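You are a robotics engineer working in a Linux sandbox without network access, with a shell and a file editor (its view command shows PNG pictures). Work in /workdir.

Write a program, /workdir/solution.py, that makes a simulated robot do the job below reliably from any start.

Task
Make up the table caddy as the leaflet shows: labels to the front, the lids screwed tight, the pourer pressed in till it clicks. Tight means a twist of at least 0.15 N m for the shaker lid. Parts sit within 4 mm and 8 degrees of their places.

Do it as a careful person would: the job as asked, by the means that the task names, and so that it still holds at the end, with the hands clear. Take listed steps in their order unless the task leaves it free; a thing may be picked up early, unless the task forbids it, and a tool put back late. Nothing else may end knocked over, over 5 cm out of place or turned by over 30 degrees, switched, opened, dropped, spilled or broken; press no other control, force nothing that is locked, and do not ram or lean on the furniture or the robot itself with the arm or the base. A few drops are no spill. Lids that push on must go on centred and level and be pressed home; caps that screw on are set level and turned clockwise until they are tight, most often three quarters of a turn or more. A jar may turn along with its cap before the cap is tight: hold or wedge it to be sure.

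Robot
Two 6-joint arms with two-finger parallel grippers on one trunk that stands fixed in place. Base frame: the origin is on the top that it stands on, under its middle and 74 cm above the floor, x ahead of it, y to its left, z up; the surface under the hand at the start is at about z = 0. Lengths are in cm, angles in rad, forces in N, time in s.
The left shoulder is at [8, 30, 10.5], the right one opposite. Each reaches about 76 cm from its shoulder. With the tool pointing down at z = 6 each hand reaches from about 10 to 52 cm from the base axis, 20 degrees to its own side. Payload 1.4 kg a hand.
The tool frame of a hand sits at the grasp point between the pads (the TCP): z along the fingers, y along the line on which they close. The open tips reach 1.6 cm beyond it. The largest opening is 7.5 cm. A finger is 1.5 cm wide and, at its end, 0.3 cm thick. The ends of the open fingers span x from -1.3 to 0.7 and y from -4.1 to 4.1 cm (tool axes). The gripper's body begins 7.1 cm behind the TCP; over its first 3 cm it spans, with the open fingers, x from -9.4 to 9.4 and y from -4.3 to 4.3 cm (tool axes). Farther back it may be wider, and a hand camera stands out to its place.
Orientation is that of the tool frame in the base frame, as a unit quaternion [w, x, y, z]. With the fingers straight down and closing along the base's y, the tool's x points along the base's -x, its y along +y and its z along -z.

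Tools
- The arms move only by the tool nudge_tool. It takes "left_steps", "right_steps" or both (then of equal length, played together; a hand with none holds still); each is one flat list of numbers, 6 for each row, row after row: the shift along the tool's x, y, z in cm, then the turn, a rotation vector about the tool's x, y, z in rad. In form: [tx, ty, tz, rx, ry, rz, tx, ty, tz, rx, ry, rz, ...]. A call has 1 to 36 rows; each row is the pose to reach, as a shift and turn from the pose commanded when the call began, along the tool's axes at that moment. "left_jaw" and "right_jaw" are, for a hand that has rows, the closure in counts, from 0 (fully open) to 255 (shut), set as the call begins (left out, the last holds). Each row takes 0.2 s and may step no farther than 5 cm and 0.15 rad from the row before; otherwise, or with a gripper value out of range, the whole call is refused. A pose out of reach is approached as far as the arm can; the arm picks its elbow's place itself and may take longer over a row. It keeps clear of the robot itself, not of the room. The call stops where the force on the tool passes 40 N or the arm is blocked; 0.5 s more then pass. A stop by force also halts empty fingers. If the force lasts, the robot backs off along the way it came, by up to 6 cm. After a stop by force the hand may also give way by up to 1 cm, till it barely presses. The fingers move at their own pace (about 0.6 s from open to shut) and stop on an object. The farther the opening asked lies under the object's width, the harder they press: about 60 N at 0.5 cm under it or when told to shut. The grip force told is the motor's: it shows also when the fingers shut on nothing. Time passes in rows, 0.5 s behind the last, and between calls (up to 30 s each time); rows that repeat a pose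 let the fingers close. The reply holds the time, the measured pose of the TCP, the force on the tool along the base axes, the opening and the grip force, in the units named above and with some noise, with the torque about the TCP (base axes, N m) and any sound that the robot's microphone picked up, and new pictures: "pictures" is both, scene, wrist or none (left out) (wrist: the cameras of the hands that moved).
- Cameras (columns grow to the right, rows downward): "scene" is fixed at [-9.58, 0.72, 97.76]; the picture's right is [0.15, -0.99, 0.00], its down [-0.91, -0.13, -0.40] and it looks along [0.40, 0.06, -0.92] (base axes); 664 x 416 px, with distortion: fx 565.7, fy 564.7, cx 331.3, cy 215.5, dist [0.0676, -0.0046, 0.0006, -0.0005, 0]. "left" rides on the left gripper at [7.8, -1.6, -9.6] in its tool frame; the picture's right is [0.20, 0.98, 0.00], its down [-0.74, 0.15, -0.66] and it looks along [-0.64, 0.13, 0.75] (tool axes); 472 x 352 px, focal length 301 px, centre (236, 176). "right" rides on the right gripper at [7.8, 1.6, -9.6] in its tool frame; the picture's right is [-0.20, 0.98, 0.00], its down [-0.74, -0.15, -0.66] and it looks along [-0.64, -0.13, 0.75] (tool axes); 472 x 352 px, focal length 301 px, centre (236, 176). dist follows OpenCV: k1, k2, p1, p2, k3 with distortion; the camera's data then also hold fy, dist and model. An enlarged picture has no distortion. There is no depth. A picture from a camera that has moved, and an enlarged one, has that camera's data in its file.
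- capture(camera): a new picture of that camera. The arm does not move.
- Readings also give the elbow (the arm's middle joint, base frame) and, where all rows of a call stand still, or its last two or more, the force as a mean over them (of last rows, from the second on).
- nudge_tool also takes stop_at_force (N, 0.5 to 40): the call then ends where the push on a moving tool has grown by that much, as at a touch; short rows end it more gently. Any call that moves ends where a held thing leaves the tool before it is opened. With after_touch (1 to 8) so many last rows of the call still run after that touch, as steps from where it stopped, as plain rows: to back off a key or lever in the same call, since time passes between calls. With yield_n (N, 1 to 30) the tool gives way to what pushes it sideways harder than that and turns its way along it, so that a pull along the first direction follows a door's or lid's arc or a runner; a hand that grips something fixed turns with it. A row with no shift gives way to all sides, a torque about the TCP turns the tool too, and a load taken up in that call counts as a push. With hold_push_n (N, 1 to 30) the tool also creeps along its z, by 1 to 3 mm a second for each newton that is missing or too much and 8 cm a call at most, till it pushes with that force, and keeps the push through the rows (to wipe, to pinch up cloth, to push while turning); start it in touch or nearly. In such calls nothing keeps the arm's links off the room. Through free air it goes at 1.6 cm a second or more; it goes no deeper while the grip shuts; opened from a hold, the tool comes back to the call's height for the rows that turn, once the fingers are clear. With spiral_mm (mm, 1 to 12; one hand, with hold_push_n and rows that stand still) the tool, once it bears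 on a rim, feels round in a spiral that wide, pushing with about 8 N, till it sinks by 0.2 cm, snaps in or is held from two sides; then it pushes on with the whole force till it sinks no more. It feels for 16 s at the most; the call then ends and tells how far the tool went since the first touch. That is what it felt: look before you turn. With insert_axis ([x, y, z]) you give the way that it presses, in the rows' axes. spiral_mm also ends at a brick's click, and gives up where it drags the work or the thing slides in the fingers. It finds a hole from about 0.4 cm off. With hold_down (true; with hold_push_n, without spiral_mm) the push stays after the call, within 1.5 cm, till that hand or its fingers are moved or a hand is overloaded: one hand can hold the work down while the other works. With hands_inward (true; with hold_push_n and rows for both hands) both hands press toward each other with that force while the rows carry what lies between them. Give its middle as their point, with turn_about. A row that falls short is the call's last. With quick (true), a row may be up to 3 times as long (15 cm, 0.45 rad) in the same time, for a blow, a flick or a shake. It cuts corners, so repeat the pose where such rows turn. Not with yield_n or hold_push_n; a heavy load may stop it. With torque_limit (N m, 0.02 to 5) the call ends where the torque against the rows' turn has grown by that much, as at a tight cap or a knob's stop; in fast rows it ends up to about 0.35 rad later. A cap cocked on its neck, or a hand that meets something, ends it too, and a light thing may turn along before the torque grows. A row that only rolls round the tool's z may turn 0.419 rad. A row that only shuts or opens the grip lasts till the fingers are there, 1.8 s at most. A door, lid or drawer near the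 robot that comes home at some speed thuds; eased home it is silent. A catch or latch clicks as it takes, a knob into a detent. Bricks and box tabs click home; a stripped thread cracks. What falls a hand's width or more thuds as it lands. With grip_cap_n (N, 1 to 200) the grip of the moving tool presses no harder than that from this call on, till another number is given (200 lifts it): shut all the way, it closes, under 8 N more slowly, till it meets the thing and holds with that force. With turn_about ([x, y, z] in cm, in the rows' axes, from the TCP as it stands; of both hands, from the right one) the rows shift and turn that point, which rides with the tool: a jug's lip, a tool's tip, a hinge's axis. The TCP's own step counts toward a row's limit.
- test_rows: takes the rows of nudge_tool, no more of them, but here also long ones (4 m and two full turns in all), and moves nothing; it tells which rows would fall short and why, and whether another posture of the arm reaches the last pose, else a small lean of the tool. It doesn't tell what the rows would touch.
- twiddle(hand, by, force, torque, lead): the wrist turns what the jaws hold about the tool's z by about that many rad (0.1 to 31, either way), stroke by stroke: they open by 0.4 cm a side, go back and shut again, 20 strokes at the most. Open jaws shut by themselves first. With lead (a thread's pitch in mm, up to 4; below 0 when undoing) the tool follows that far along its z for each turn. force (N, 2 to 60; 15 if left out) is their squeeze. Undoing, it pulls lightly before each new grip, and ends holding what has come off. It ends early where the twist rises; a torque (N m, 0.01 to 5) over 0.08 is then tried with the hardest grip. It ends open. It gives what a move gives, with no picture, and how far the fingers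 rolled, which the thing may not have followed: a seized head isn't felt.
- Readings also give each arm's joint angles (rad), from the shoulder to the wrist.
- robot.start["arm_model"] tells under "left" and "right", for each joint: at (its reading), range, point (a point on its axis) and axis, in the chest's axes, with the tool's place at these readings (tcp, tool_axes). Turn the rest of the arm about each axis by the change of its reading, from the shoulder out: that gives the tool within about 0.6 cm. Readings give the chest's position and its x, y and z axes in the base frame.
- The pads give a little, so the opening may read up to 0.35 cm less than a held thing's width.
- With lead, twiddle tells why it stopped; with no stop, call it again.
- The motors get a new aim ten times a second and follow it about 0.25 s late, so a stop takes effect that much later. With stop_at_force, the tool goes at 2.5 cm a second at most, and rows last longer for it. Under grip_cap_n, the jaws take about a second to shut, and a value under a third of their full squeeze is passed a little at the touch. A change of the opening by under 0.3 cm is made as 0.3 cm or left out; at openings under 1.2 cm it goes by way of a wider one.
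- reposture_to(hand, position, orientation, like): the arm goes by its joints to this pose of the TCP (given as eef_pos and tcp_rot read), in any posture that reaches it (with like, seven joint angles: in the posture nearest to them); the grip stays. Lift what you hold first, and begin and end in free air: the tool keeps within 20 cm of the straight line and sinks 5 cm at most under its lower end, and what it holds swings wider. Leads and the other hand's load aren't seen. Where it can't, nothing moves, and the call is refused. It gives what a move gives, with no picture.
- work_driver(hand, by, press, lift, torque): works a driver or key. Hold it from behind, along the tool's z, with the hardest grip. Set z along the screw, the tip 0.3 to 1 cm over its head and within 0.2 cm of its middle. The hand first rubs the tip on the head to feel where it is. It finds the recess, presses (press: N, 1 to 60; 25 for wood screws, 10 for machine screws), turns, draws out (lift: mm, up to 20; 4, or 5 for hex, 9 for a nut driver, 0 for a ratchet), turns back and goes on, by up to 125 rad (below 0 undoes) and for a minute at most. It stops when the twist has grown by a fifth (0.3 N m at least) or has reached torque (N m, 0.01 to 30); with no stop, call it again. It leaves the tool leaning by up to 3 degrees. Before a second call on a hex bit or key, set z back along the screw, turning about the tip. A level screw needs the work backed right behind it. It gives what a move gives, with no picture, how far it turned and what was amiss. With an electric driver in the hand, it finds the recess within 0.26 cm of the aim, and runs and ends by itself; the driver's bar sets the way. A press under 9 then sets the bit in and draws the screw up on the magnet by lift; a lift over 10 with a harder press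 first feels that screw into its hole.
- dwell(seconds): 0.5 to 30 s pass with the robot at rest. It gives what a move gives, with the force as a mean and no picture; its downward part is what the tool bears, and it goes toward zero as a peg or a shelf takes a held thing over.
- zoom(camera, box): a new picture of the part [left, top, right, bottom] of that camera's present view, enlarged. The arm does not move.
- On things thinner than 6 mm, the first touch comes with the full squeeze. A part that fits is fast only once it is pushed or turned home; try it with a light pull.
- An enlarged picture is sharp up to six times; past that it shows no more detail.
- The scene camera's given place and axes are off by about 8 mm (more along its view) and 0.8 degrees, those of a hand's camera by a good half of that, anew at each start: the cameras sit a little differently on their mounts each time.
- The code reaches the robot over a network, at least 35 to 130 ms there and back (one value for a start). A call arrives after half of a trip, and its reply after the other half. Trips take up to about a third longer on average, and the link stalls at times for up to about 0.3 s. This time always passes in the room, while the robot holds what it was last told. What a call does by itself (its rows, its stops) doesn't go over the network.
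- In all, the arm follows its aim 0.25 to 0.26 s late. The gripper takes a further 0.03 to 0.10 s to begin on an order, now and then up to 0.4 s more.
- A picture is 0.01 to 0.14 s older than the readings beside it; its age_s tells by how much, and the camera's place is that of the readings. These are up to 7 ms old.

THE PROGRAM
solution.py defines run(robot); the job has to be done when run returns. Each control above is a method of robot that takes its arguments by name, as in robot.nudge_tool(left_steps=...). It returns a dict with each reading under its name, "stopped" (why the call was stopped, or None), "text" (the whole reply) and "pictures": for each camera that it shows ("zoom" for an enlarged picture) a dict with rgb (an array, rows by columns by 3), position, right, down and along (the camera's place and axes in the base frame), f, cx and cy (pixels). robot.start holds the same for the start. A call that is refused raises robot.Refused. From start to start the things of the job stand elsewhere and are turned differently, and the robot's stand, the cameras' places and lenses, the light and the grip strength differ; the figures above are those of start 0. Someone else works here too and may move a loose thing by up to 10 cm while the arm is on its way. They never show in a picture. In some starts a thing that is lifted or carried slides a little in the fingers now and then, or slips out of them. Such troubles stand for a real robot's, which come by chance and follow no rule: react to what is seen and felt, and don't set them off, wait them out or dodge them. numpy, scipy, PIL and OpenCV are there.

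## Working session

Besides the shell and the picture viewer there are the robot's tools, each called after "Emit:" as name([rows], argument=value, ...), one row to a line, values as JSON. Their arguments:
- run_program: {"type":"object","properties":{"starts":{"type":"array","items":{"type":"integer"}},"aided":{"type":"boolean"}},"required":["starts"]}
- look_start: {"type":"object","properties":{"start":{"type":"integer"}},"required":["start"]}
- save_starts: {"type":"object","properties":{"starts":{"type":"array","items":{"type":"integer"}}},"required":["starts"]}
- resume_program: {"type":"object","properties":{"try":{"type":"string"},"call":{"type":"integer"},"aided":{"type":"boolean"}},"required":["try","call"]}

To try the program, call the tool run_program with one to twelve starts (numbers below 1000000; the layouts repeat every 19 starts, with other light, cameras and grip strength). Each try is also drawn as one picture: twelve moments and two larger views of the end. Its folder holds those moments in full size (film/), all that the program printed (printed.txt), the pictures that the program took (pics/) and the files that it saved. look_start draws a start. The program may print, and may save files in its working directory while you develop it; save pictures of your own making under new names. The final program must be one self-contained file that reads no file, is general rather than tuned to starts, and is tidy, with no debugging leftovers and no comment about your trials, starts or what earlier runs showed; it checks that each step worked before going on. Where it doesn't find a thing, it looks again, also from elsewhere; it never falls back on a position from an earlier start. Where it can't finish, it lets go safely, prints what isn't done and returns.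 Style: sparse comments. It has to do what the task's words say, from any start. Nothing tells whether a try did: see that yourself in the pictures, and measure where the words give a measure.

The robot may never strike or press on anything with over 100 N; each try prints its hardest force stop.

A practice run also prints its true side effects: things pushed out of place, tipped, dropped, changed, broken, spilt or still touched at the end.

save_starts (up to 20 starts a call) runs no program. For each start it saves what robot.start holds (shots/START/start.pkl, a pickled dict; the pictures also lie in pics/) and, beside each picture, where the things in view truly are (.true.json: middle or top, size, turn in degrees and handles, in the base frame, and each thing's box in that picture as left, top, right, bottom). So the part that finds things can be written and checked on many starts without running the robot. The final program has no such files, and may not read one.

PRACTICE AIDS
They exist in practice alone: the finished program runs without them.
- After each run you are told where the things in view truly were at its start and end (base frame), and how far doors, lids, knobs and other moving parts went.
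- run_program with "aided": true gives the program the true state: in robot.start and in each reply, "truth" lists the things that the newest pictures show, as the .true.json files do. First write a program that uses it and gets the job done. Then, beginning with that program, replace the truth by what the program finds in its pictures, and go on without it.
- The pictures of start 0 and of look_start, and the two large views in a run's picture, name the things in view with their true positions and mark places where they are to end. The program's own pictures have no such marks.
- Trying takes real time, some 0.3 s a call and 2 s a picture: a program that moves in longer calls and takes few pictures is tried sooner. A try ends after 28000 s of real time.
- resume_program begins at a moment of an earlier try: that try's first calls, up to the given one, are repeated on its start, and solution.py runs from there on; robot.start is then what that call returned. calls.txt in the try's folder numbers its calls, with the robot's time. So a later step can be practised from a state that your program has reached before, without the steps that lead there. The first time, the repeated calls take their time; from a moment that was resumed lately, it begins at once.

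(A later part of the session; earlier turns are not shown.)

```bash
cd /workdir && cat src/a_geom.py src/c_shapes.py src/d_room.py
```

```text
"""Makes up the table caddy with two arms, guided by their hand cameras. Lengths in cm, angles in rad."""
import contextlib
import copy
import itertools
from dataclasses import dataclass, field
from functools import partial

import cv2
import numpy as np
from scipy.spatial.transform import Rotation

UP = np.array([0.0, 0.0, 1.0])
norm = np.linalg.norm


class Trouble(Exception):
    """A step did not work; it may be tried afresh."""


# ---------------------------------------------------------------- poses

def pose(R=None, p=(0.0, 0.0, 0.0)):
    R, p = np.eye(3) if R is None else np.asarray(R), np.asarray(p, float)
    T = np.zeros(np.broadcast_shapes(R.shape[:-2], p.shape[:-1]) + (4, 4))
    T[..., :3, :3], T[..., :3, 3], T[..., 3, 3] = R, p, 1.0
    return T


def shift(p):
    return pose(None, p)


def inv(T):
    Rt = np.swapaxes(T[..., :3, :3], -1, -2)
    return pose(Rt, -(Rt @ T[..., :3, 3:])[..., 0])


def rot(axis, angle):
    angle = np.asarray(angle, float)
    R = np.zeros(angle.shape + (3, 3))
    j, k = (axis + 1) % 3, (axis + 2) % 3
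    R[..., axis, axis] = 1.0
    R[..., j, j] = R[..., k, k] = np.cos(angle)
    R[..., k, j], R[..., j, k] = np.sin(angle), -np.sin(angle)
    return R


def spin(axis, angle):
    return pose(rot(axis, angle))


def twist(x):
    """Pose from a shift and a rotation vector."""
    x = np.asarray(x, float)
    R = Rotation.from_rotvec(x[..., 3:].reshape(-1, 3)).as_matrix()
    return pose(R.reshape(x.shape[:-1] + (3, 3)), x[..., :3])


def untwist(T):
    w = Rotation.from_matrix(T[..., :3, :3].reshape(-1, 3, 3)).as_rotvec()
    return np.concatenate([T[..., :3, 3], w.reshape(T.shape[:-2] + (3,))], -1)


def adjoint(T):
    """Carries a small shift and turn from the frame T into the frame that T is given in."""
    R = T[:3, :3]
    return np.block([[R, np.cross(T[:3, 3], R.T).T], [np.zeros((3, 3)), R]])


def apply(T, P):
    """Points P (n, 3) or (3,) carried by one pose or by a stack of poses."""
    P = np.asarray(P, float)
    if P.ndim == 1:
        return T[..., :3, :3] @ P + T[..., :3, 3]
    return P @ np.swapaxes(T[..., :3, :3], -1, -2) + T[..., None, :3, 3]


def unit(v):
    return v / (norm(v, axis=-1, keepdims=True) + 1e-12)


def apart(A, B):
    """Distance and angle between two poses."""
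    x = untwist(inv(A) @ B)
    return norm(x[..., :3], axis=-1), norm(x[..., 3:], axis=-1)


def between(A, B, fractions):
    return A @ twist(np.outer(fractions, untwist(inv(A) @ B)))


def grid(*axes):
    return np.array(list(itertools.product(*axes)), float)


def wrap(angle, period=2 * np.pi):
    return (angle + period / 2) % period - period / 2


# ---------------------------------------------------------------- kinematics

SIDES = {"left": 1.0, "right": -1.0}
AXES = (2, 1, 1, 1, 0, 2)
LINKS = np.array([[0, 0, 0], [2, 0, 10.5], [0, 0, 26.4], [24.5, 0, 6], [0, 0, -7.4], [0, 0, 0]], float)
FLANGE = pose(np.diag([-1.0, 1.0, -1.0]), (-4.4, 0.0, -16.63))
LOWER = np.array([-2.2, -1.45, -1.15, -3.05, -1.45, -2.03])
UPPER = np.array([2.2, 2.0, 1.42, -0.05, 1.45, 2.03])


def forward(q):
    """Tool pose, joint points and joint axes in the frame of the arm's foot."""
    R = np.broadcast_to(np.eye(3), q.shape[:-1] + (3, 3))
    p, points, axes = np.zeros(q.shape[:-1] + (3,)), [], []
    for i in range(6):
        p = p + R @ LINKS[i]
        points.append(p)
        axes.append(R[..., AXES[i]])
        R = R @ rot(AXES[i], q[..., i])
    return pose(R, p) @ FLANGE, np.stack(points, -2), np.stack(axes, -2)


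def backward(T):
    """Elbow-up joint angles for a tool pose; NaN where it is out of reach."""
    W = T @ inv(FLANGE)
    p = W[..., :3, 3]
    turn = np.arctan2(p[..., 1], p[..., 0])
    N = rot(2, -turn) @ W[..., :3, :3]
    pitch = np.arctan2(N[..., 0, 2], N[..., 2, 2])
    r = np.hypot(p[..., 0], p[..., 1]) - LINKS[4, 2] * np.sin(pitch) - LINKS[1, 0]
    z = p[..., 2] - LINKS[4, 2] * np.cos(pitch) - LINKS[1, 2]
    upper, fore = norm(LINKS[2]), norm(LINKS[3])
    with np.errstate(invalid="ignore"):
        bend = np.arccos((r * r + z * z - upper ** 2 - fore ** 2) / (2 * upper * fore))
    shoulder = np.arctan2(r, z) - np.arctan2(fore * np.sin(bend), upper + fore * np.cos(bend))
    elbow = bend - np.arctan2(LINKS[3, 0], LINKS[3, 2])
    return np.stack([turn, shoulder, elbow, pitch - shoulder - elbow,
                     -np.arcsin(np.clip(N[..., 1, 2], -1, 1)), np.arctan2(N[..., 1, 0], N[..., 1, 1])], -1)


def gravity_torques(q):
    T, p, axes = forward(q)
    centres = np.stack([p[..., 1, :], (p[..., 1, :] + p[..., 2, :]) / 2, (p[..., 2, :] + p[..., 3, :]) / 2,
                        p[..., 4, :], p[..., 5, :], apply(T, (-4.0, 0.0, -10.0))], -2)
    weight = 0.0981 * np.array([0.2, 1.47, 1.0, 0.47, 0.4, 0.9])[:, None]
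    beyond = np.cumsum((weight * centres)[..., ::-1, :], -2)[..., ::-1, :] - np.cumsum(weight[::-1], 0)[::-1] * p
    return (np.cross(beyond, -UP) * axes).sum(-1)


def room_to_limits(q):
    return np.nan_to_num(np.minimum(q - LOWER, UPPER - q).min(-1), nan=-1.0)


def hand_spheres(side, opening):
    """Spheres (x, y, z, radius) that fill the fingers, the gripper's body and the camera, in the tool frame."""
    profile = [(1.45, -0.8, 0.3), (0.7, -1.5, 0.4), (0.0, -2.1, 0.5), (-1.0, -3.0, 0.7), (-2.0, -4.0, 1.0),
               (-3.0, -5.1, 1.35), (-4.0, -6.3, 1.7), (-5.0, -8.0, 2.15), (-6.3, -10.3, 2.7)]
    out = []
    for z, back, thick in profile:
        r = thick / 2
        for x in np.linspace(back + r, 0.75 - r, int((0.75 - back) / (0.9 + r)) + 2):
            out += [(x, s * (opening / 2 + r), z, r) for s in (-1, 1)]
    out += [(x, y, -7.9, 1.35) for x in (-8.9, -6.7, -4.4, -2.3, -0.5) for y in (-3.4, -1.1, 1.1, 3.4)]
    out += [(-4.4, 0, -11, 3.3), (-4.4, 0, -14, 3.3), (-8.4, 0, -10.3, 1.8), (8.5, -1.7 * side, -10.5, 2.2)]
    out += [(x, -0.17 * (x + 1.5) * side, -11.8 + 0.1 * x, 0.9) for x in (0.0, 1.7, 3.4, 5.1)]
    return np.array(out)
from b_vision import *  # BUILD


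# ---------------------------------------------------------------- the things

POCKETS = {"cheese": 11.7, "chilli": 3.9, "oregano": -3.9, "oil": -11.7}
POCKET_X, POCKET_HALF, CADDY_FLOOR, CADDY_TOP = -1.42, 2.47, 0.73, 3.03
SLOT = np.array([3.7, 0.0, 4.6])
BOARD_TOP, POCKET_FLOOR = 0.8, 1.0


@dataclass(eq=False)
class Solid:
    """A box whose upright edges may be rounded."""
    T: np.ndarray
    half: np.ndarray
    corner: float = 0.0

    def distance(self, P):
        d = np.abs(P) - self.half
        side = d[..., :2] + self.corner
        side = norm(np.maximum(side, 0), axis=-1) + np.minimum(side.max(-1), 0) - self.corner
        return np.hypot(np.maximum(side, 0), np.maximum(d[..., 2], 0)) + np.minimum(np.maximum(side, d[..., 2]), 0)


def slab(lo, hi, corner=0.0, T=np.eye(4)):
    return Solid(T @ shift(np.add(lo, hi) / 2), np.subtract(hi, lo) / 2, corner)


def post(half, z0, z1, corner=None):
    return slab((-half, -half, z0), (half, half, z1), half if corner is None else corner)


@dataclass(eq=False)
class Kind:
    """How a thing looks and what room it takes. Its frame lies in its underside, with the front toward -x."""
    shape: Shape
    solids: list
    height: float = 0.0
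    round: bool = False
    sides: int = 2
    weight: float = 0.0
    rests: list = ()  # the ways in which it may rest: how it is turned, and how high a stand lifts it

    def __post_init__(self):
        self.middle = self.heart = np.array([0.0, 0.0, self.height / 2])
        self.corners = np.concatenate([apply(s.T, loft([(z, s.half[0], s.corner) for z in (-s.half[2], s.half[2])], 16)
                                             if s.corner else block(-s.half, s.half)) for s in self.solids])
        self.symmetries = spin(2, np.linspace(0, 2 * np.pi, 360 if self.round else self.sides, endpoint=False))
        self.radius = norm(self.corners - self.middle, axis=1).max()

    def coloured(self, corners, blob):
        """Notes the convex part that has the thing's colour, as points with outward normals as long as their areas."""
        hull, random = ConvexHull(corners), np.random.default_rng(0)
        triangles = corners[hull.simplices]
        areas = np.cumsum(norm(np.cross(triangles[:, 1] - triangles[:, 0], triangles[:, 2] - triangles[:, 0]), axis=1))
        i = np.searchsorted(areas, (np.arange(120) + 0.5) / 120 * areas[-1])
        P = (random.dirichlet((1, 1, 1), 120)[..., None] * triangles[i]).sum(1)
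        self.skin, self.heart, self.blob = np.c_[P, hull.equations[i, :3] * hull.area / 120], corners.mean(0), blob
        return self

    def seated(self, T, floors):
        """The like pose in which it rests level on one of the floors, if that is near."""
        up = T[2, :3]
        for R, lift in self.rests:
            flat = np.r_[unit(up[:2]) * norm(R[2, :2]), R[2, 2]] if self.round else R[2]
            for want in flat @ rot(2, np.arange(4) * np.pi / 2):
                if abs(abs(want[2]) - 0.5) > 0.49 and up @ want > np.cos(0.1):
                    S = T @ shift(self.heart) @ twist(np.r_[0, 0, 0, np.cross(want, up)]) @ shift(-self.heart)
                    drops = apply(S, self.corners)[:, 2].min() - np.array(floors) - lift
                    if np.abs(drops).min() < 0.8:
                        return shift(-UP * drops[np.abs(drops).argmin()]) @ S
        return None


def rests(tilt, headings, rolls, lift=0.0):
    """Resting turns of a thing tipped by tilt toward each heading and rolled about its own axis; degrees."""
    return [(rot(2, h) @ rot(1, np.radians(tilt)) @ rot(2, r), lift) for h, r in np.radians(grid(headings, rolls))]


def rectangle(x, y, z, dx, dy):
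    return [(x - dx, y - dy, z), (x + dx, y - dy, z), (x + dx, y + dy, z), (x - dx, y + dy, z)]


def caddy_kind():
    shape, half, ridge = Shape(0.7), POCKET_HALF, SLOT[2]
    section = [(-5, -0.07), (-5, 3.0), (2.35, 3.06), (2.41, ridge), (4.97, ridge), (5, 0.07)]
    for x, z in section:
        shape.line([(x, -15.48, z), (x, 15.48, z)], closed=False)
    for y in (-15.48, 15.48):
        shape.line([(x, y, z) for x, z in section])
    for y in POCKETS.values():
        for level in (CADDY_TOP, CADDY_FLOOR):
            shape.line([(x, dy, z - 0.015 * (x - POCKET_X)) for x, dy, z in rectangle(POCKET_X, y, level, half, half)])
        shape.line([(-5.05, y + dy, z) for z, dy, _ in rectangle(1.78, 0, 0, 0.83, 2.62)], facing=(-1, 0, 0),
                   weight=0.5)
    shape.line(rectangle(*SLOT, 0.35, 1.1))
    walls = [-15.4] + sorted(y + s * (half + 0.03) for y in POCKETS.values() for s in (-1, 1)) + [15.4]
    for a, b in zip(walls[::2], walls[1::2]):
        shape.screen(block((-4.9, a, 0), (4.9, b, 2.95)))
    for x0, x1, top in ((-4.9, 4.9, 0.65), (-4.95, POCKET_X - half, 3.0), (POCKET_X + half, 4.9, 2.97), (2.45, 4.95, 4.55)):
        shape.screen(block((x0, -15.4, 0), (x1, 15.4, top)))
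    return Kind(shape, [slab((-5, -15.5, 0), (5, 15.5, CADDY_TOP)), slab((2.4, -15.5, 0), (5, 15.5, ridge))], ridge)


def jar_kind(level, shoulder, neck, foot, lip, height, label, weight):
    contents = loft([(0.38, 2.05, 0.82), (level, 2.05, 0.82)])
    glass = loft([(-0.03, 2.13, 0.82), (0.08, 2.3, 0.85), (shoulder, 2.3, 0.85), (foot, neck + 0.08)])
    shape = Shape(0.4).body(contents).body(glass, opaque=False, weight=0.5, crease=np.pi)
    shape.body(loft([(foot, neck), (lip, neck)]), opaque=False, weight=0.5, crease=np.pi)
    shape.line(loft([(lip, neck)]), weight=0.4).line(loft([(height - 0.1, neck)]), weight=0.2)
    kind = Kind(shape, [post(2.3, 0, shoulder, 0.8), post(2.2, shoulder, foot), post(neck + 0.1, foot, height)], height,
                sides=4, weight=weight)
    kind.rests = (rests(0, [0], range(0, 90, 15)) + rests(18, range(0, 360, 45), range(0, 88, 22))
                  + rests(90, range(0, 360, 15), [0, 45]))
    kind.neck, kind.label = shape.above(level + 0.9), label
    return kind.coloured(contents, 2.0)


def pourer_kind():
    shape = Shape(0.2).body(loft([(1.32, 1.25), (2.49, 1.25), (2.78, 0.9)]))
    shape.body(loft([(2.78, 0.42), (6.35, 0.19)], 16)).body(loft([(0, 0.65), (1.32, 0.75)]), weight=0.5)
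    kind = Kind(shape, [post(0.9, 0, 1.33), post(1.25, 1.33, 2.75), post(0.45, 2.75, 6.4)], 6.4, True)
    kind.rests = rests(0, [0], [0], 0.1) + rests(90, range(0, 360, 15), [0])
    return kind.coloured(loft([(0.1, 0.7), (1.33, 1.25), (2.7, 1.1)]), 1.2)


def lid_kind():
    kind = Kind(Shape(0.3).body(loft([(0, 2.2), (1.44, 2.2), (1.8, 1.8)])), [post(2.2, 0, 1.8)], 1.8, True)
    kind.rests = rests(0, [0], [0]) + rests(19, range(0, 360, 30), [0])
    return kind.coloured(loft([(1.78, 1.4), (1.8, 1.4)]), 1.4)


def sign_kind():
    kind = boxes_kind(0.4, (0.24, 0.97, 0, 8.9), (0.24, 2.78, 8.9, 14.15))
    kind.shape = Shape(0.4)
    for half, z0, z1 in ((0.97, 0, 9.17), (2.76, 8.87, 14.05)):
        bevelled = [block((-0.24, -half, z0) + cut, (0.24, half, z1) - cut) for cut in 0.08 * (1 - np.eye(3))]
        kind.shape.body(np.concatenate(bevelled), crease=np.pi)
    kind.rests = rests(0, [0], range(-90, 90, 10), 0.5) + rests(90, range(0, 360, 10), [0])
    return kind.coloured(block((-0.24, -2.78, 8.9), (0.24, 2.78, 14.15)), 1.5)


def boxes_kind(step, *boxes):
    shape = Shape(step)
    for x, y, z0, z1 in boxes:
        shape.body(block((-x, -y, z0), (x, y, z1)))
    return Kind(shape, [slab((-x, -y, z0), (x, y, z1)) for x, y, z0, z1 in boxes], boxes[-1][-1])


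def leaflet_kind():
    shape, sheet = Shape(1.5), shift((-9.15, 0, 0)) @ spin(1, np.pi / 6)
    shape.line(apply(sheet, [(0, y, z) for z, y, _ in rectangle(15, 0, 0, 14.8, 21)]))
    for z in (13.7, 26.7):
        shape.line(apply(sheet, [(0, -20.2, z), (0, 20.2, z)]), closed=False)
    for y in np.arange(-2, 3) * 10.1:
        shape.line(apply(sheet, [(0, y, 1), (0, y, 26.7)]), closed=False)
    return Kind(shape, [slab((-0.3, -21, 0), (5, 21, 30.3), T=sheet), slab((0, -21, 0), (9.7, 21, 15))], 26.5)


CADDY, LEAFLET, LID, POURER, SIGN = caddy_kind(), leaflet_kind(), lid_kind(), pourer_kind(), sign_kind()
SHAKER = jar_kind(5.55, 5.96, 1.86, 6.5, 7.88, 8.2, 3.8, 1.4)
CRUET = jar_kind(7.92, 8.5, 1.17, 10.0, 12.25, 12.6, 4.7, 2.3)
REST = boxes_kind(0.5, (2, 3, 0, 0.3), (1.0, 2.0, 0.3, 3.45))
BOARD = boxes_kind(1.0, (12.95, 8.97, 0, BOARD_TOP))
CUP = Kind(Shape(0.3).body(loft([(0, 1.24), (1.5, 1.24)])), [post(1.25, 0, 1.5)], 1.5, True)
CUP_ON_BOARD = (-7.5, -4.5, BOARD_TOP)
PRINT = {"cheese": (2.95, 0.55, -1), "chilli": (2.95, 0.72, 1), "oregano": (3.0, 0.46, 1), "oil": (2.05, 0.95, 1)}


def finger_corners(opening):
    """Corners of convex pieces that enclose the fingers and the palm, in the tool frame."""
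    profile = [(1.62, -0.8, 0.3), (-1.5, -3.6, 0.8), (-4.0, -6.3, 1.75), (-6.0, -10.2, 2.7), (-7.2, -10.2, 2.7)]
    pieces = [block((-10, -max(opening / 2 + 2.7, 5.2), -9), (0.9, max(opening / 2 + 2.7, 5.2), -6.5))]
    for s, pair in itertools.product((-1, 1), zip(profile, profile[1:])):
        pieces.append(np.array([(x, s * (opening / 2 + y), z) for z, back, thick in pair
                                for x in (back, 0.75) for y in (0, thick)]))
    return pieces
from c_shapes import *  # BUILD


# ---------------------------------------------------------------- the room

@dataclass(eq=False)
class Thing:
    name: str
    kind: Kind
    T: np.ndarray
    faced: bool = False  # whether it is known which side its label is on

    @property
    def middle(self):
        return apply(self.T, self.kind.middle)

    @property
    def heart(self):
        return apply(self.T, self.kind.heart)

    @property
    def corners(self):
        return apply(self.T, self.kind.corners)

    @property
    def bounds(self):
        return apply(self.T, block(self.kind.corners.min(0) - 0.5, self.kind.corners.max(0) + 0.5))

    def move_to(self, T):
        """Takes on a measured pose, keeping track of its sides as long as it has hardly turned."""
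        T = self.alike(T)
        self.T, self.faced = T, self.faced and apart(self.T, T)[1] < 0.5

    def alike(self, T):
        """Of the poses that look like T, the one nearest to its own."""
        poses = T @ self.kind.symmetries
        return poses[apart(self.T, poses)[1].argmin()]

    def solids(self):
        return [Solid(self.T @ s.T, s.half, s.corner) for s in self.kind.solids]

    def spheres(self):
        """Small spheres over its surface, in its own frame."""
        out = []
        for s in self.kind.solids:
            r = min(0.5, s.half.min())
            P = grid(*(np.linspace(r - h, h - r, int(1.3 * (h - r) + 1.99)) for h in s.half))
            d = s.distance(P)
            P[:, :2] -= unit(P[:, :2]) * np.maximum(d + r, 0)[:, None]
            out.append(np.c_[apply(s.T, P), np.full(len(P), r)][d > -r - 0.1])
        return np.concatenate(out)


class Room:
    """What is known to stand on the table."""

    def __init__(self):
        self.things, self.unknown = [], []
        self.fence(74, 52, -58)

    def fence(self, back, left, right):
        """Sets what the arms keep away from: the robot itself and whatever lies beyond the work area."""
        self.area = (11, right + 3, back - 6, left - 3)
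        self.fixtures = [slab((-40, -13, 0), (9, 13, 100)), slab((back, -200, 0), (200, 200, 100)),
                         slab((back - 44, left, 0), (200, 200, 100)), slab((-100, -200, 0), (200, right, 100)),
                         slab((back - 50, -200, 0), (200, right + 17, 4))]
        self.fixtures += [slab((-4, y - 10, 0), (10, y + 10, 1)) for y in (-30, 30)]
        self.fixtures += [slab((-1, y - 7, 0), (13, y + 7, 17), 7) for y in (-30, 30)]

    def __getitem__(self, name):
        return next((thing for thing in self.things if thing.name == name), None)

    def add(self, thing):
        self.things.append(thing)
        return thing

    def solids(self, skip=()):
        return self.fixtures + self.unknown + [s for thing in self.things if thing not in skip for s in thing.solids()]

    def floors(self, p, reach=2.5):
        """Heights of what a thing near a point may stand on."""
        found, table = set(), True
        for thing in self.things:
            if thing.kind in (BOARD, CADDY):
                outside = (np.abs(apply(inv(thing.T), p)[:2]) - thing.kind.solids[0].half[:2]).max()
                table &= outside > -reach
                if outside < reach / 3:
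                    found.add(BOARD_TOP if thing.kind is BOARD else POCKET_FLOOR)
        return sorted(found | {0.0} if table else found)

    def gap(self, points, but=None):
        """Distances from points to the nearest fixture or thing, boards apart."""
        solids = [s for thing in self.things if thing is not but and thing.kind not in (BOARD, CUP) for s in thing.solids()]
        return np.min([s.distance(apply(inv(s.T), points)) for s in self.fixtures + solids], 0)

    def taken(self, thing, T):
        """Whether a thing at T would lie where one of its like is known to be."""
        middle = apply(T, thing.kind.middle)
        return any(other is not thing and other.kind is thing.kind and norm(other.middle - middle) < 1.5 for other in self.things)


def clearance(P, radii, solids, most=4.0):
    """For each set of spheres P (sets, spheres, 3), the gap to the table and the solids, up to most."""
    gap = np.minimum((P[..., 2] - radii).min(1), most)
    lo, hi = (P - radii[:, None]).min(1), (P + radii[:, None]).max(1)
    for s in solids:
        span, centre = np.abs(s.T[:3, :3]) @ s.half, s.T[:3, 3]
        near = np.flatnonzero(np.maximum(lo - centre - span, centre - span - hi).max(1) < np.maximum(gap, -0.5))
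        if len(near):
            gap[near] = np.minimum(gap[near], (s.distance((P[near] - centre) @ s.T[:3, :3]) - radii).min(1))
    return gap
```

```bash
cd /workdir && cat src/e_arm.py src/f_calib.py
```

```text
from d_room import *  # BUILD
from scipy.sparse.csgraph import dijkstra


# ---------------------------------------------------------------- the arms

# What sets an arm apart from its readings: foot, joint zeros, sag per N m, backlash, the camera's seat.
ERROR_MEAN = np.r_[0.2, 0, -0.07, np.zeros(6), 0, 7.5e-4, 7e-4, 0.0044, 0.0124, 0.016,
                   -0.002, -1e-4, 0, -1e-4, -2e-4, -6e-4, np.zeros(6)]
ERROR_SPREAD = np.r_[[0.06] * 3, 0.007, 0.006, 0.007, 0.028, 0.025, 0.048, 1e-5, 3e-4, 6e-4, 0.002, 0.004, 0.008,
                     [5e-4] * 6, 0.25, 0.32, 0.6, 0.006, 0.004, 0.004]
HOME = backward(pose(FLANGE[:3, :3], (33.7, 0, 12)))
COMPLIANCE = np.array([0.0125, 0.0125, 0.0125, 0.1, 0.1, 0.1])  # rad per N m
FULL_OPENING = 7.5


def picture_pose(picture):
    axes = np.c_[picture["right"], picture["down"], picture["along"]]
    return pose(Rotation.from_matrix(axes).as_matrix(), picture["position"])


class Arm:
    """One arm. Joint angles are those that its motors read; poses are where the tool truly is."""

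    def __init__(self, robot, side, room):
        self.robot, self.side, self.sign, self.room = robot, side, SIDES[side], room
        self.foot, self.errors = shift((6.0, 30.0 * self.sign, 0.0)), ERROR_MEAN.copy()
        self.way, self.other = np.zeros(6), None
        self.held = self.grip = self.leg = self.clasp = None
        self.sounds = []
        self.margin, self.random = 2.5, np.random.default_rng(0)
        self.note(robot.start)
        self.aim = self.read
        self.lens = Shot(robot.start["pictures"][side], None)
        self.seat = inv(self.read) @ picture_pose(robot.start["pictures"][side])
        self.postures, self.cameras = self.stances(), (None, None)

    def note(self, reply):
        self.reply, self.opening = reply, reply[self.side + "_opening"]
        turn = Rotation.from_quat(np.roll(reply[self.side + "_tcp_rot"], -1))
        self.read = pose(turn.as_matrix(), reply[self.side + "_eef_pos"])
        self.q = backward(inv(self.foot) @ self.read)
        self.force, self.torque = reply[self.side + "_force"], reply[self.side + "_wrist_torque"]
        self.sounds.append(str(reply.get("heard")))
        if self.held:
            self.held.T = self.tool() @ self.grip

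    def base(self, errors):
        return self.foot @ shift(errors[..., :3] + forward(HOME)[0][:3, 3] - forward(HOME + errors[..., 3:9])[0][..., :3, 3])

    def true_joints(self, q, way, errors):
        return q + errors[..., 3:9] + errors[..., 9:15] * gravity_torques(q) + errors[..., 15:21] * way

    def tool(self, q=None, way=0.0, errors=None):
        q, way = (self.q, self.way) if q is None else (q, way)
        errors = self.errors if errors is None else errors
        return self.base(errors) @ forward(self.true_joints(q, way, errors))[0]

    def mount(self, errors=None):
        return self.seat @ twist((self.errors if errors is None else errors)[..., 21:])

    def solve(self, T, way=0.0):
        true = q = backward(inv(self.base(self.errors)) @ T)
        for _ in range(2):
            q = q + true - self.true_joints(q, way, self.errors)
        return q

    def droop(self, q):
        """How far the load pulls the soft joints from their aims."""
        if not self.held:
            return 0.0
        T, points, axes = forward(q)
        lever = apply(T @ self.grip, self.held.kind.heart)[..., None, :] - points
        return COMPLIANCE * self.held.kind.weight / 100 * (np.cross(lever, -UP) * axes).sum(-1)

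    def leeway(self, q):
        return np.minimum(room_to_limits(q), room_to_limits(q + self.errors[3:9]) + 0.01)

    # ------------------------------------------------------------ room to move

    def spheres(self, Q, opening, load=None):
        T, joints, axes = forward(Q + self.errors[3:9] + self.errors[9:15] * gravity_torques(Q))
        hand = hand_spheres(self.sign, opening)
        hand = hand if load is None else np.r_[hand, load]
        elbow, wrist, centre = joints[:, 2], joints[:, 3], joints[:, 4]
        links = [elbow + (wrist - elbow) * t for t in (0.25, 0.5, 0.75, 1.0)]
        links += [centre + axes[:, 4] * d for d in (0.0, 3.5, 6.5)] + [(wrist + centre) / 2 + axes[:, 4] * 5]
        P = np.concatenate([apply(T, hand[:, :3]), np.stack(links, 1)], 1)
        return apply(self.base(self.errors), P), np.r_[hand[:, 3], [4.2] * 4, [3.5] * 4]

    def load(self):
        if not self.held:
            return None
        spheres = self.held.spheres()
        return np.c_[apply(self.grip, spheres[:, :3]), spheres[:, 3]]

    def outline(self):
        P, radii = self.spheres(self.q[None], self.opening, self.load())
        return [slab(part.min(0) - 3, part.max(0) + 3) for part in (P[0, :-8], P[0, -8:])]

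    def obstacles(self, skip=(), alone=False):
        return self.room.solids((self.held, *skip)) + ([] if alone else self.other.outline())

    def gaps(self, Q, opening=None, skip=(), load=None, alone=False):
        opening, solids = self.opening if opening is None else opening, self.obstacles(skip, alone)
        parts = np.array_split(Q, len(Q) // 1000 + 1)
        return np.concatenate([clearance(*self.spheres(part, opening, load), solids) for part in parts])

    def trace(self, a, b, step, turn):
        """Joint angles on the straight way from a to b, close enough for the given tool steps."""
        T = self.tool(np.linspace(a, b, 9))
        far, turned = apart(T[:-1], T[1:])
        return np.linspace(a, b, int(8 * max(far.max() / step, turned.max() / turn)) + 2)

    def retreat(self, q, way, distances):
        """Postures that take the tool away from that of q, leaning it outward as far as the wrist needs."""
        T, across = forward(q)[0], rot(2, q[0])
        leans = across @ rot(1, -np.arange(0, 1.2, 0.02)) @ across.T
        Q = backward(pose(leans @ T[:3, :3], T[:3, 3] + np.outer(distances, way)[:, None]))
        good = self.leeway(Q) > 0
        return Q[np.arange(len(Q)), good.argmax(1)][good.any(1)]

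    def route(self, goal):
        """Corners of a free way to the goal. A load is kept low and level."""
        ends, load, solids = np.array([self.q, goal]), self.load(), self.obstacles()
        tools, slack = self.tool(ends), np.minimum(self.gaps(ends, load=load) - 0.15, self.margin)
        ups = (tools @ self.grip)[:, :3, 2] if self.held else None

        def free(Q):
            T = self.tool(Q)
            need = [s + growth * np.maximum(norm(T[:, :3, 3] - end[:3, 3], axis=1) - 1, 0) for s, end in zip(slack, tools)]
            ok = clearance(*self.spheres(Q, self.opening, load), solids) >= np.minimum(np.min(need, 0), self.margin)
            return ok & ((T @ self.grip)[:, 2, 2] > ups[:, 2].min() - 0.25) if self.held else ok

        for growth, spread, count in ((0.25, 1, 160), (0.2, 1, 30), (0.1, 1, 70), (0.1, 3, 160), (0.03, 2, 40), (0, 2, 100)):
            if free(self.trace(self.q, goal, 1.2, 0.1)).all():
                return [goal]
            seeds = np.concatenate([self.retreat(q, way, (2, 4, 7, 11, 16, 22))
                                    for q, T in zip(ends, tools) for way in (UP, -T[:3, 2])])
            (a, b), (t, scale) = self.random.choice(np.r_[ends, seeds], (2, 1500)), self.random.random((2, 1500, 1))
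            Q = a + t * (b - a) + self.random.normal(size=(1500, 6)) * scale * spread * (0.3, 0.25, 0.2, 0.3, 0.2, 0.4)
            Q[:, 3] = np.minimum(Q[:, 3], UPPER[3] - 0.06)
            Q = np.r_[seeds, Q[self.leeway(Q) > 0][:700]]
            Q = np.r_[ends, Q[free(Q)][:count]]
            T = self.tool(Q)
            cost = norm(T[:, None, :3, 3] - T[:, :3, 3], axis=2) + 8 * norm(Q[:, None] - Q, axis=2) + 4
            if self.held:
                cost *= 1 + np.maximum(T[:, None, 2, 3], T[:, 2, 3]) / 12
            checked = set()
            while len(checked) < 250:
                length, before = dijkstra(cost, indices=1, return_predecessors=True)
                if np.isinf(length[0]):
                    break
                way = [0]
                while way[-1] != 1:
                    way.append(before[way[-1]])
                for i, j in zip(way, way[1:]):
                    if (i, j) not in checked:
                        checked.add((i, j))
                        if not free(self.trace(Q[i], Q[j], 1.2, 0.1)).all():
                            cost[i, j] = cost[j, i] = np.inf
                            break
                else:
                    return list(Q[way[1:]])
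        return None

    # ------------------------------------------------------------ moving

    def send(self, aims, jaw=None, **options):
        """Plays one call's rows and keeps track of the pose that is commanded after it."""
        rows = {self.side + "_steps": untwist(inv(self.aim) @ np.array(aims)).ravel().tolist()}
        if jaw is not None:
            rows[self.side + "_jaw"] = int(np.clip(round(255 * (1 - jaw / FULL_OPENING)), 0, 255))
        before = self.q
        self.note(self.robot.nudge_tool(**rows, **options))
        self.way = np.clip(self.way + (self.q - before) / 0.004, -1, 1)
        far, turned = apart(self.read, aims[-1])
        short = any(key.startswith(self.side + " hand out of reach") for key in self.reply)
        stopped = self.reply["stopped"] or ("out of reach" if short else None)
        self.aim = self.read if stopped else aims[-1]
        return stopped or ("blocked" if far > 4 or turned > 0.25 else None)

    def anchor(self):
        """Commands the aim outright, since rows only ever add to the last command."""
        turn = np.roll(Rotation.from_matrix(self.aim[:3, :3]).as_quat(), 1)
        with contextlib.suppress(self.robot.Refused):
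            self.note(self.robot.reposture_to(hand=self.side, position=self.aim[:3, 3].tolist(), orientation=turn.tolist(),
                                              like=self.reply[self.side + "_joint angles"]))

    def play(self, Q, **options):
        """Runs through joint angles, a row each; tells why it stopped early, if it did."""
        if not np.isfinite(Q).all():
            raise Trouble(f"out of the {self.side} arm's reach")
        aims = self.foot @ forward(Q - self.droop(Q))[0]
        for part in np.array_split(aims, (len(aims) + 35) // 36):
            stopped = self.send(part, **options)
            if stopped:
                return stopped
        return None

    def aimed(self):
        q = backward(inv(self.foot) @ self.aim)
        return q + self.droop(q)

    def travel(self, goal):
        corners = self.route(goal) if np.isfinite(goal).all() else None
        if corners is None:
            raise Trouble(f"no free way for the {self.side} arm")
        step, turn = (2.0, 0.09) if self.held else (3.5, 0.13)
        corners = [self.aimed()] + corners
        Q = np.concatenate([self.trace(a, b, step, turn)[1:] for a, b in zip(corners, corners[1:])])
        Q = np.r_[[corners[0]] * 2, Q, [goal] * 2]
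        stopped = self.play((Q[:-2] + Q[1:-1] + Q[2:]) / 3)
        self.way = np.where(np.abs(goal - corners[-2]) > 0.01, np.sign(goal - corners[-2]), self.way)
        if stopped:
            raise Trouble(f"the {self.side} arm was stopped on its way: {stopped}")
        far, turned = apart(self.tool(), self.tool(goal))
        if far > 0.85 or turned > (0.06 if self.held else 0.035):
            say(" lag", self.q - goal, far, turned)  # DEBUG
            self.anchor()

    def line(self, A, B, step=1.0, turn=0.08):
        far, turned = apart(A, B)
        t = np.linspace(0, 1, int(max(far / step, turned / turn)) + 2)[1:]
        T = between(A, B, t)
        T[:, :3, 3] = A[:3, 3] + np.outer(t, B[:3, 3] - A[:3, 3])
        return self.solve(T)

    def glide(self, T, step=1.0, **options):
        """Moves the tool straight to a pose."""
        Q = self.line(self.tool(self.aimed()), T, step)
        if not (room_to_limits(Q) > -0.04).all():
            raise Trouble(f"out of the {self.side} arm's reach")
        return self.play(np.r_[Q, Q[-1:]], **options)

    def settle(self, T, near=0.05, tries=10, strain=0.03):
        """Creeps through the joints' friction till the tool is at T; gives how far off it ends."""
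        plain = self.solve(T)
        for _ in range(tries):
            far, turned = apart(self.tool(), T)
            if far < near and turned < near / 8:
                break
            miss = self.solve(T, self.way) - self.q
            turning_back = (miss * self.way < 0) & (np.abs(miss) > 0.0008)
            step = miss + 0.002 * np.sign(miss) * turning_back
            if self.play(self.trace(self.aimed(), plain + np.clip(self.aimed() + step - plain, -strain, strain), 1.0, 0.1)):
                break
        return apart(self.tool(), T)[0]

    def relax(self):
        self.play(self.trace(self.aimed(), self.q, 1.0, 0.1))

    def jaws(self, opening):
        self.send([self.aim] * 4, opening)

    def emptied(self):
        return self.opening < min(0.5 * self.clasp, 0.2)

    def withdraw(self, distance):
        """Draws the hand back along its fingers, as far as it can go."""
        T = self.tool(self.aimed())
        Q = self.line(T, T @ shift(-distance * UP), 0.7)
        Q = Q[np.cumprod(room_to_limits(Q) > -0.02) > 0]
        if len(Q):
            self.play(np.r_[Q, Q[-1:]])

    def rise(self, height=26.0):
        Q = np.r_[[self.aimed()], self.retreat(self.aimed(), UP, np.arange(1.5, height - self.aim[2, 3], 1.5))]
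        if len(Q) > 1:
            self.play(np.concatenate([self.trace(a, b, 2.0, 0.1)[1:] for a, b in zip(Q, Q[1:])]))

    def park(self):
        rests = np.array([[turn * self.sign, -0.55, 0.05, -0.25, 0.0, 0.0] for turn in (0.9, 0.6, 0.3, 0.0)])
        if np.abs(self.q - rests).max(1).min() > 0.05:
            self.travel(rests[np.argmax(self.gaps(rests) > 2.5)])

    # ------------------------------------------------------------ seeing

    def blinds(self):
        """Convex pieces of the hand, in its camera's frame."""
        return [apply(inv(self.mount()), piece) for piece in finger_corners(self.opening)]

    def look(self, around=None):
        """A picture from the hand camera, enlarged round the given points."""
        half, centre = self.lens.size / 2, None
        if around is not None:
            uv = np.clip(self.lens.pixels(apply(inv(self.tool() @ self.mount()), around)), 0, self.lens.size)
            half = half * np.clip(((uv.max(0) - uv.min(0) + 24) / self.lens.size).max(), 0.2, 1)
            centre = np.clip((uv.max(0) + uv.min(0)) / 2, half, self.lens.size - half)
        if half[0] < 0.45 * self.lens.size[0]:
            box = np.r_[np.ceil(centre - half), np.floor(centre + half)].tolist()
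            picture = self.robot.zoom(camera=self.side, box=box)["pictures"]["zoom"]
        else:
            picture = self.robot.capture(camera=self.side)["pictures"][self.side]
        shot = Shot(picture, None)
        shot.arm, shot.way = self, self.way
        shot.q = backward(inv(self.foot) @ picture_pose(picture) @ inv(self.seat))
        shot.T = self.tool(shot.q, shot.way) @ self.mount()
        for piece in self.blinds():
            shot.cover(piece, 0.008 * self.margin ** 2)
        return shot

    def stances(self):
        """Many postures from which the camera looks down on the table."""
        Q = self.random.uniform((-1.7, -0.9, -1.0, -1.9, -1.25, -1.9), (1.7, 1.3, 1.1, -0.12, 1.25, 1.9), (160000, 6))
        T = np.concatenate([self.foot @ forward(part)[0] for part in np.split(Q, 16)])
        x, y, z = T[:, :3, 3].T
        keep = (z > 6) & (z < 38) & (x > 10) & (x < 56) & (y * self.sign > -20) & (T[:, 2, 2] < -0.35)
        return Q[keep & ((T @ self.seat)[:, 2, 2] < -0.25)]

    def sights(self, points):
        """For each stance: the camera's place, and which of the points are in its picture."""
        if self.cameras[0] is not self.errors:
            self.cameras = self.errors, self.tool(self.postures) @ self.mount()
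        self.lens.covered[:] = 0
        for piece in self.blinds():
            self.lens.cover(piece, 0.04)
        self.lens.covered[:8], self.lens.covered[:, :8], self.lens.covered[:, -8:] = 1, 1, 1
        Q = apply(inv(self.cameras[1]), points)
        return self.cameras[1][:, :3, 3], self.lens.open_at(self.lens.pixels(Q)) & (Q[..., 2] > 4)

    def take_stance(self, merit, bonus=None):
        """Goes to the free stance of most merit; bonus(i) may add to that of the best few."""
        merit = merit - 0.04 * norm(self.postures - self.q, axis=1)
        best = np.argsort(-merit)[:1500]
        best = best[self.gaps(self.postures[best], load=self.load()) > self.margin + 0.5]
        if self.held:
            best = best[(self.tool(self.postures[best]) @ self.grip)[:, 2, 2] > min(0.7, self.held.T[2, 2] - 0.2)]
        best = best[:40]
        if bonus:
            best = best[np.argsort([-merit[i] - bonus(i) for i in best])]
        for i in best[:4]:
            if self.route(self.postures[i]):
                self.travel(self.postures[i])
                return i
        raise Trouble(f"the {self.side} arm finds no place to look from")
from e_arm import *  # BUILD


# ---------------------------------------------------------------- calibration on the caddy

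def screen_off(shot, things):
    shot.screens = [(thing, thing.T, faces) for thing in things for faces in thing.kind.shape.bodies]
    return shot


def find_caddy(shot):
    places = grid(np.arange(24, 46, 0.6), np.arange(-22, 27, 0.6), (-0.08, 0, 0.08))
    poses = pose(rot(2, places[:, 2]), places * (1, 1, 0))
    score = sum(edge_scores(CADDY.shape, part, shot, 4, 200)[0] for part in (poses, shift((0, 0, 2)) @ poses))
    fits = [lock_on_caddy(shot, poses[i], 0.06) for i in distinct(places, score, 2.5, 5)]
    return max(fits, key=lambda fit: fit.score * fit.support)


def lock_on_caddy(shot, T, reach):
    starts = sweep(CADDY.shape, T, shot, reach) if reach else [T]
    fits = [fit_edges(CADDY.shape, start, [shot], stiffness(2, 2, 2, 0.1, 0.1, 0.1)) for start in starts]
    return max(fits, key=lambda fit: fit.score * fit.support)


class Calibration:
    """Finds the caddy's place and both arms' errors from how the caddy appears in their pictures."""

    def __init__(self, arms, caddy):
        self.arms, self.caddy, self.sightings = arms, caddy, {arm: [] for arm in arms}
        self.place = np.r_[caddy.T[:2, 3], 0.0]

    def add(self, shot, fit):
        if fit.amount < 60 or fit.support < 0.6:
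            return False
        doubt = np.linalg.inv(fit.info + 1e-3 * np.eye(6)) + np.linalg.inv(stiffness(0.03, 0.03, 0.03, 1e-3, 4e-3, 1e-3))
        self.sightings[shot.arm].append((shot.q, shot.way, inv(shot.T) @ fit.T, np.linalg.cholesky(np.linalg.inv(doubt)).T))
        return True

    def misses(self, arm, X):
        q, way, seen, weight = (np.array(part) for part in zip(*self.sightings[arm]))
        caddy, errors = pose(rot(2, X[:, 2]), X[:, :3] * (1, 1, 0))[:, None], X[:, None, 3:]
        return (weight @ untwist(inv(caddy) @ arm.tool(q, way, errors) @ arm.mount(errors) @ seen)[..., None])[..., 0]

    def update(self):
        n = len(ERROR_MEAN)
        mean, hold = np.r_[self.place, ERROR_MEAN, ERROR_MEAN], 1 / np.r_[5, 5, 0.05, ERROR_SPREAD, ERROR_SPREAD] ** 2
        x = np.concatenate([self.place] + [arm.errors for arm in self.arms])
        for scale in (100, 30, 10, 5, 5):
            H, g = np.diag(hold), hold * (x - mean)
            for k, arm in enumerate(self.arms):
                if self.sightings[arm]:
                    own = np.r_[0:3, 3 + n * k:3 + n * (k + 1)]
                    r = self.misses(arm, x[own] + 1e-5 * np.eye(n + 4, n + 3, -1))
                    r = (r / np.sqrt(1 + (r[0] ** 2).sum(1, keepdims=True) / scale ** 2)).reshape(n + 4, -1)
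                    J = (r[1:] - r[0]) / 1e-5
                    H[np.ix_(own, own)] += J @ J.T
                    g[own] += J @ r[0]
            x = x - np.linalg.solve(H, g)
        self.place, self.caddy.T = x[:3], pose(rot(2, x[2]), (x[0], x[1], 0))
        for arm, errors in zip(self.arms, x[3:].reshape(2, n)):
            arm.errors = errors

    def good(self, arm):
        if not self.sightings[arm]:
            return 0
        return int((norm(self.misses(arm, np.r_[self.place, arm.errors][None])[0], axis=1) < 6).sum())
```

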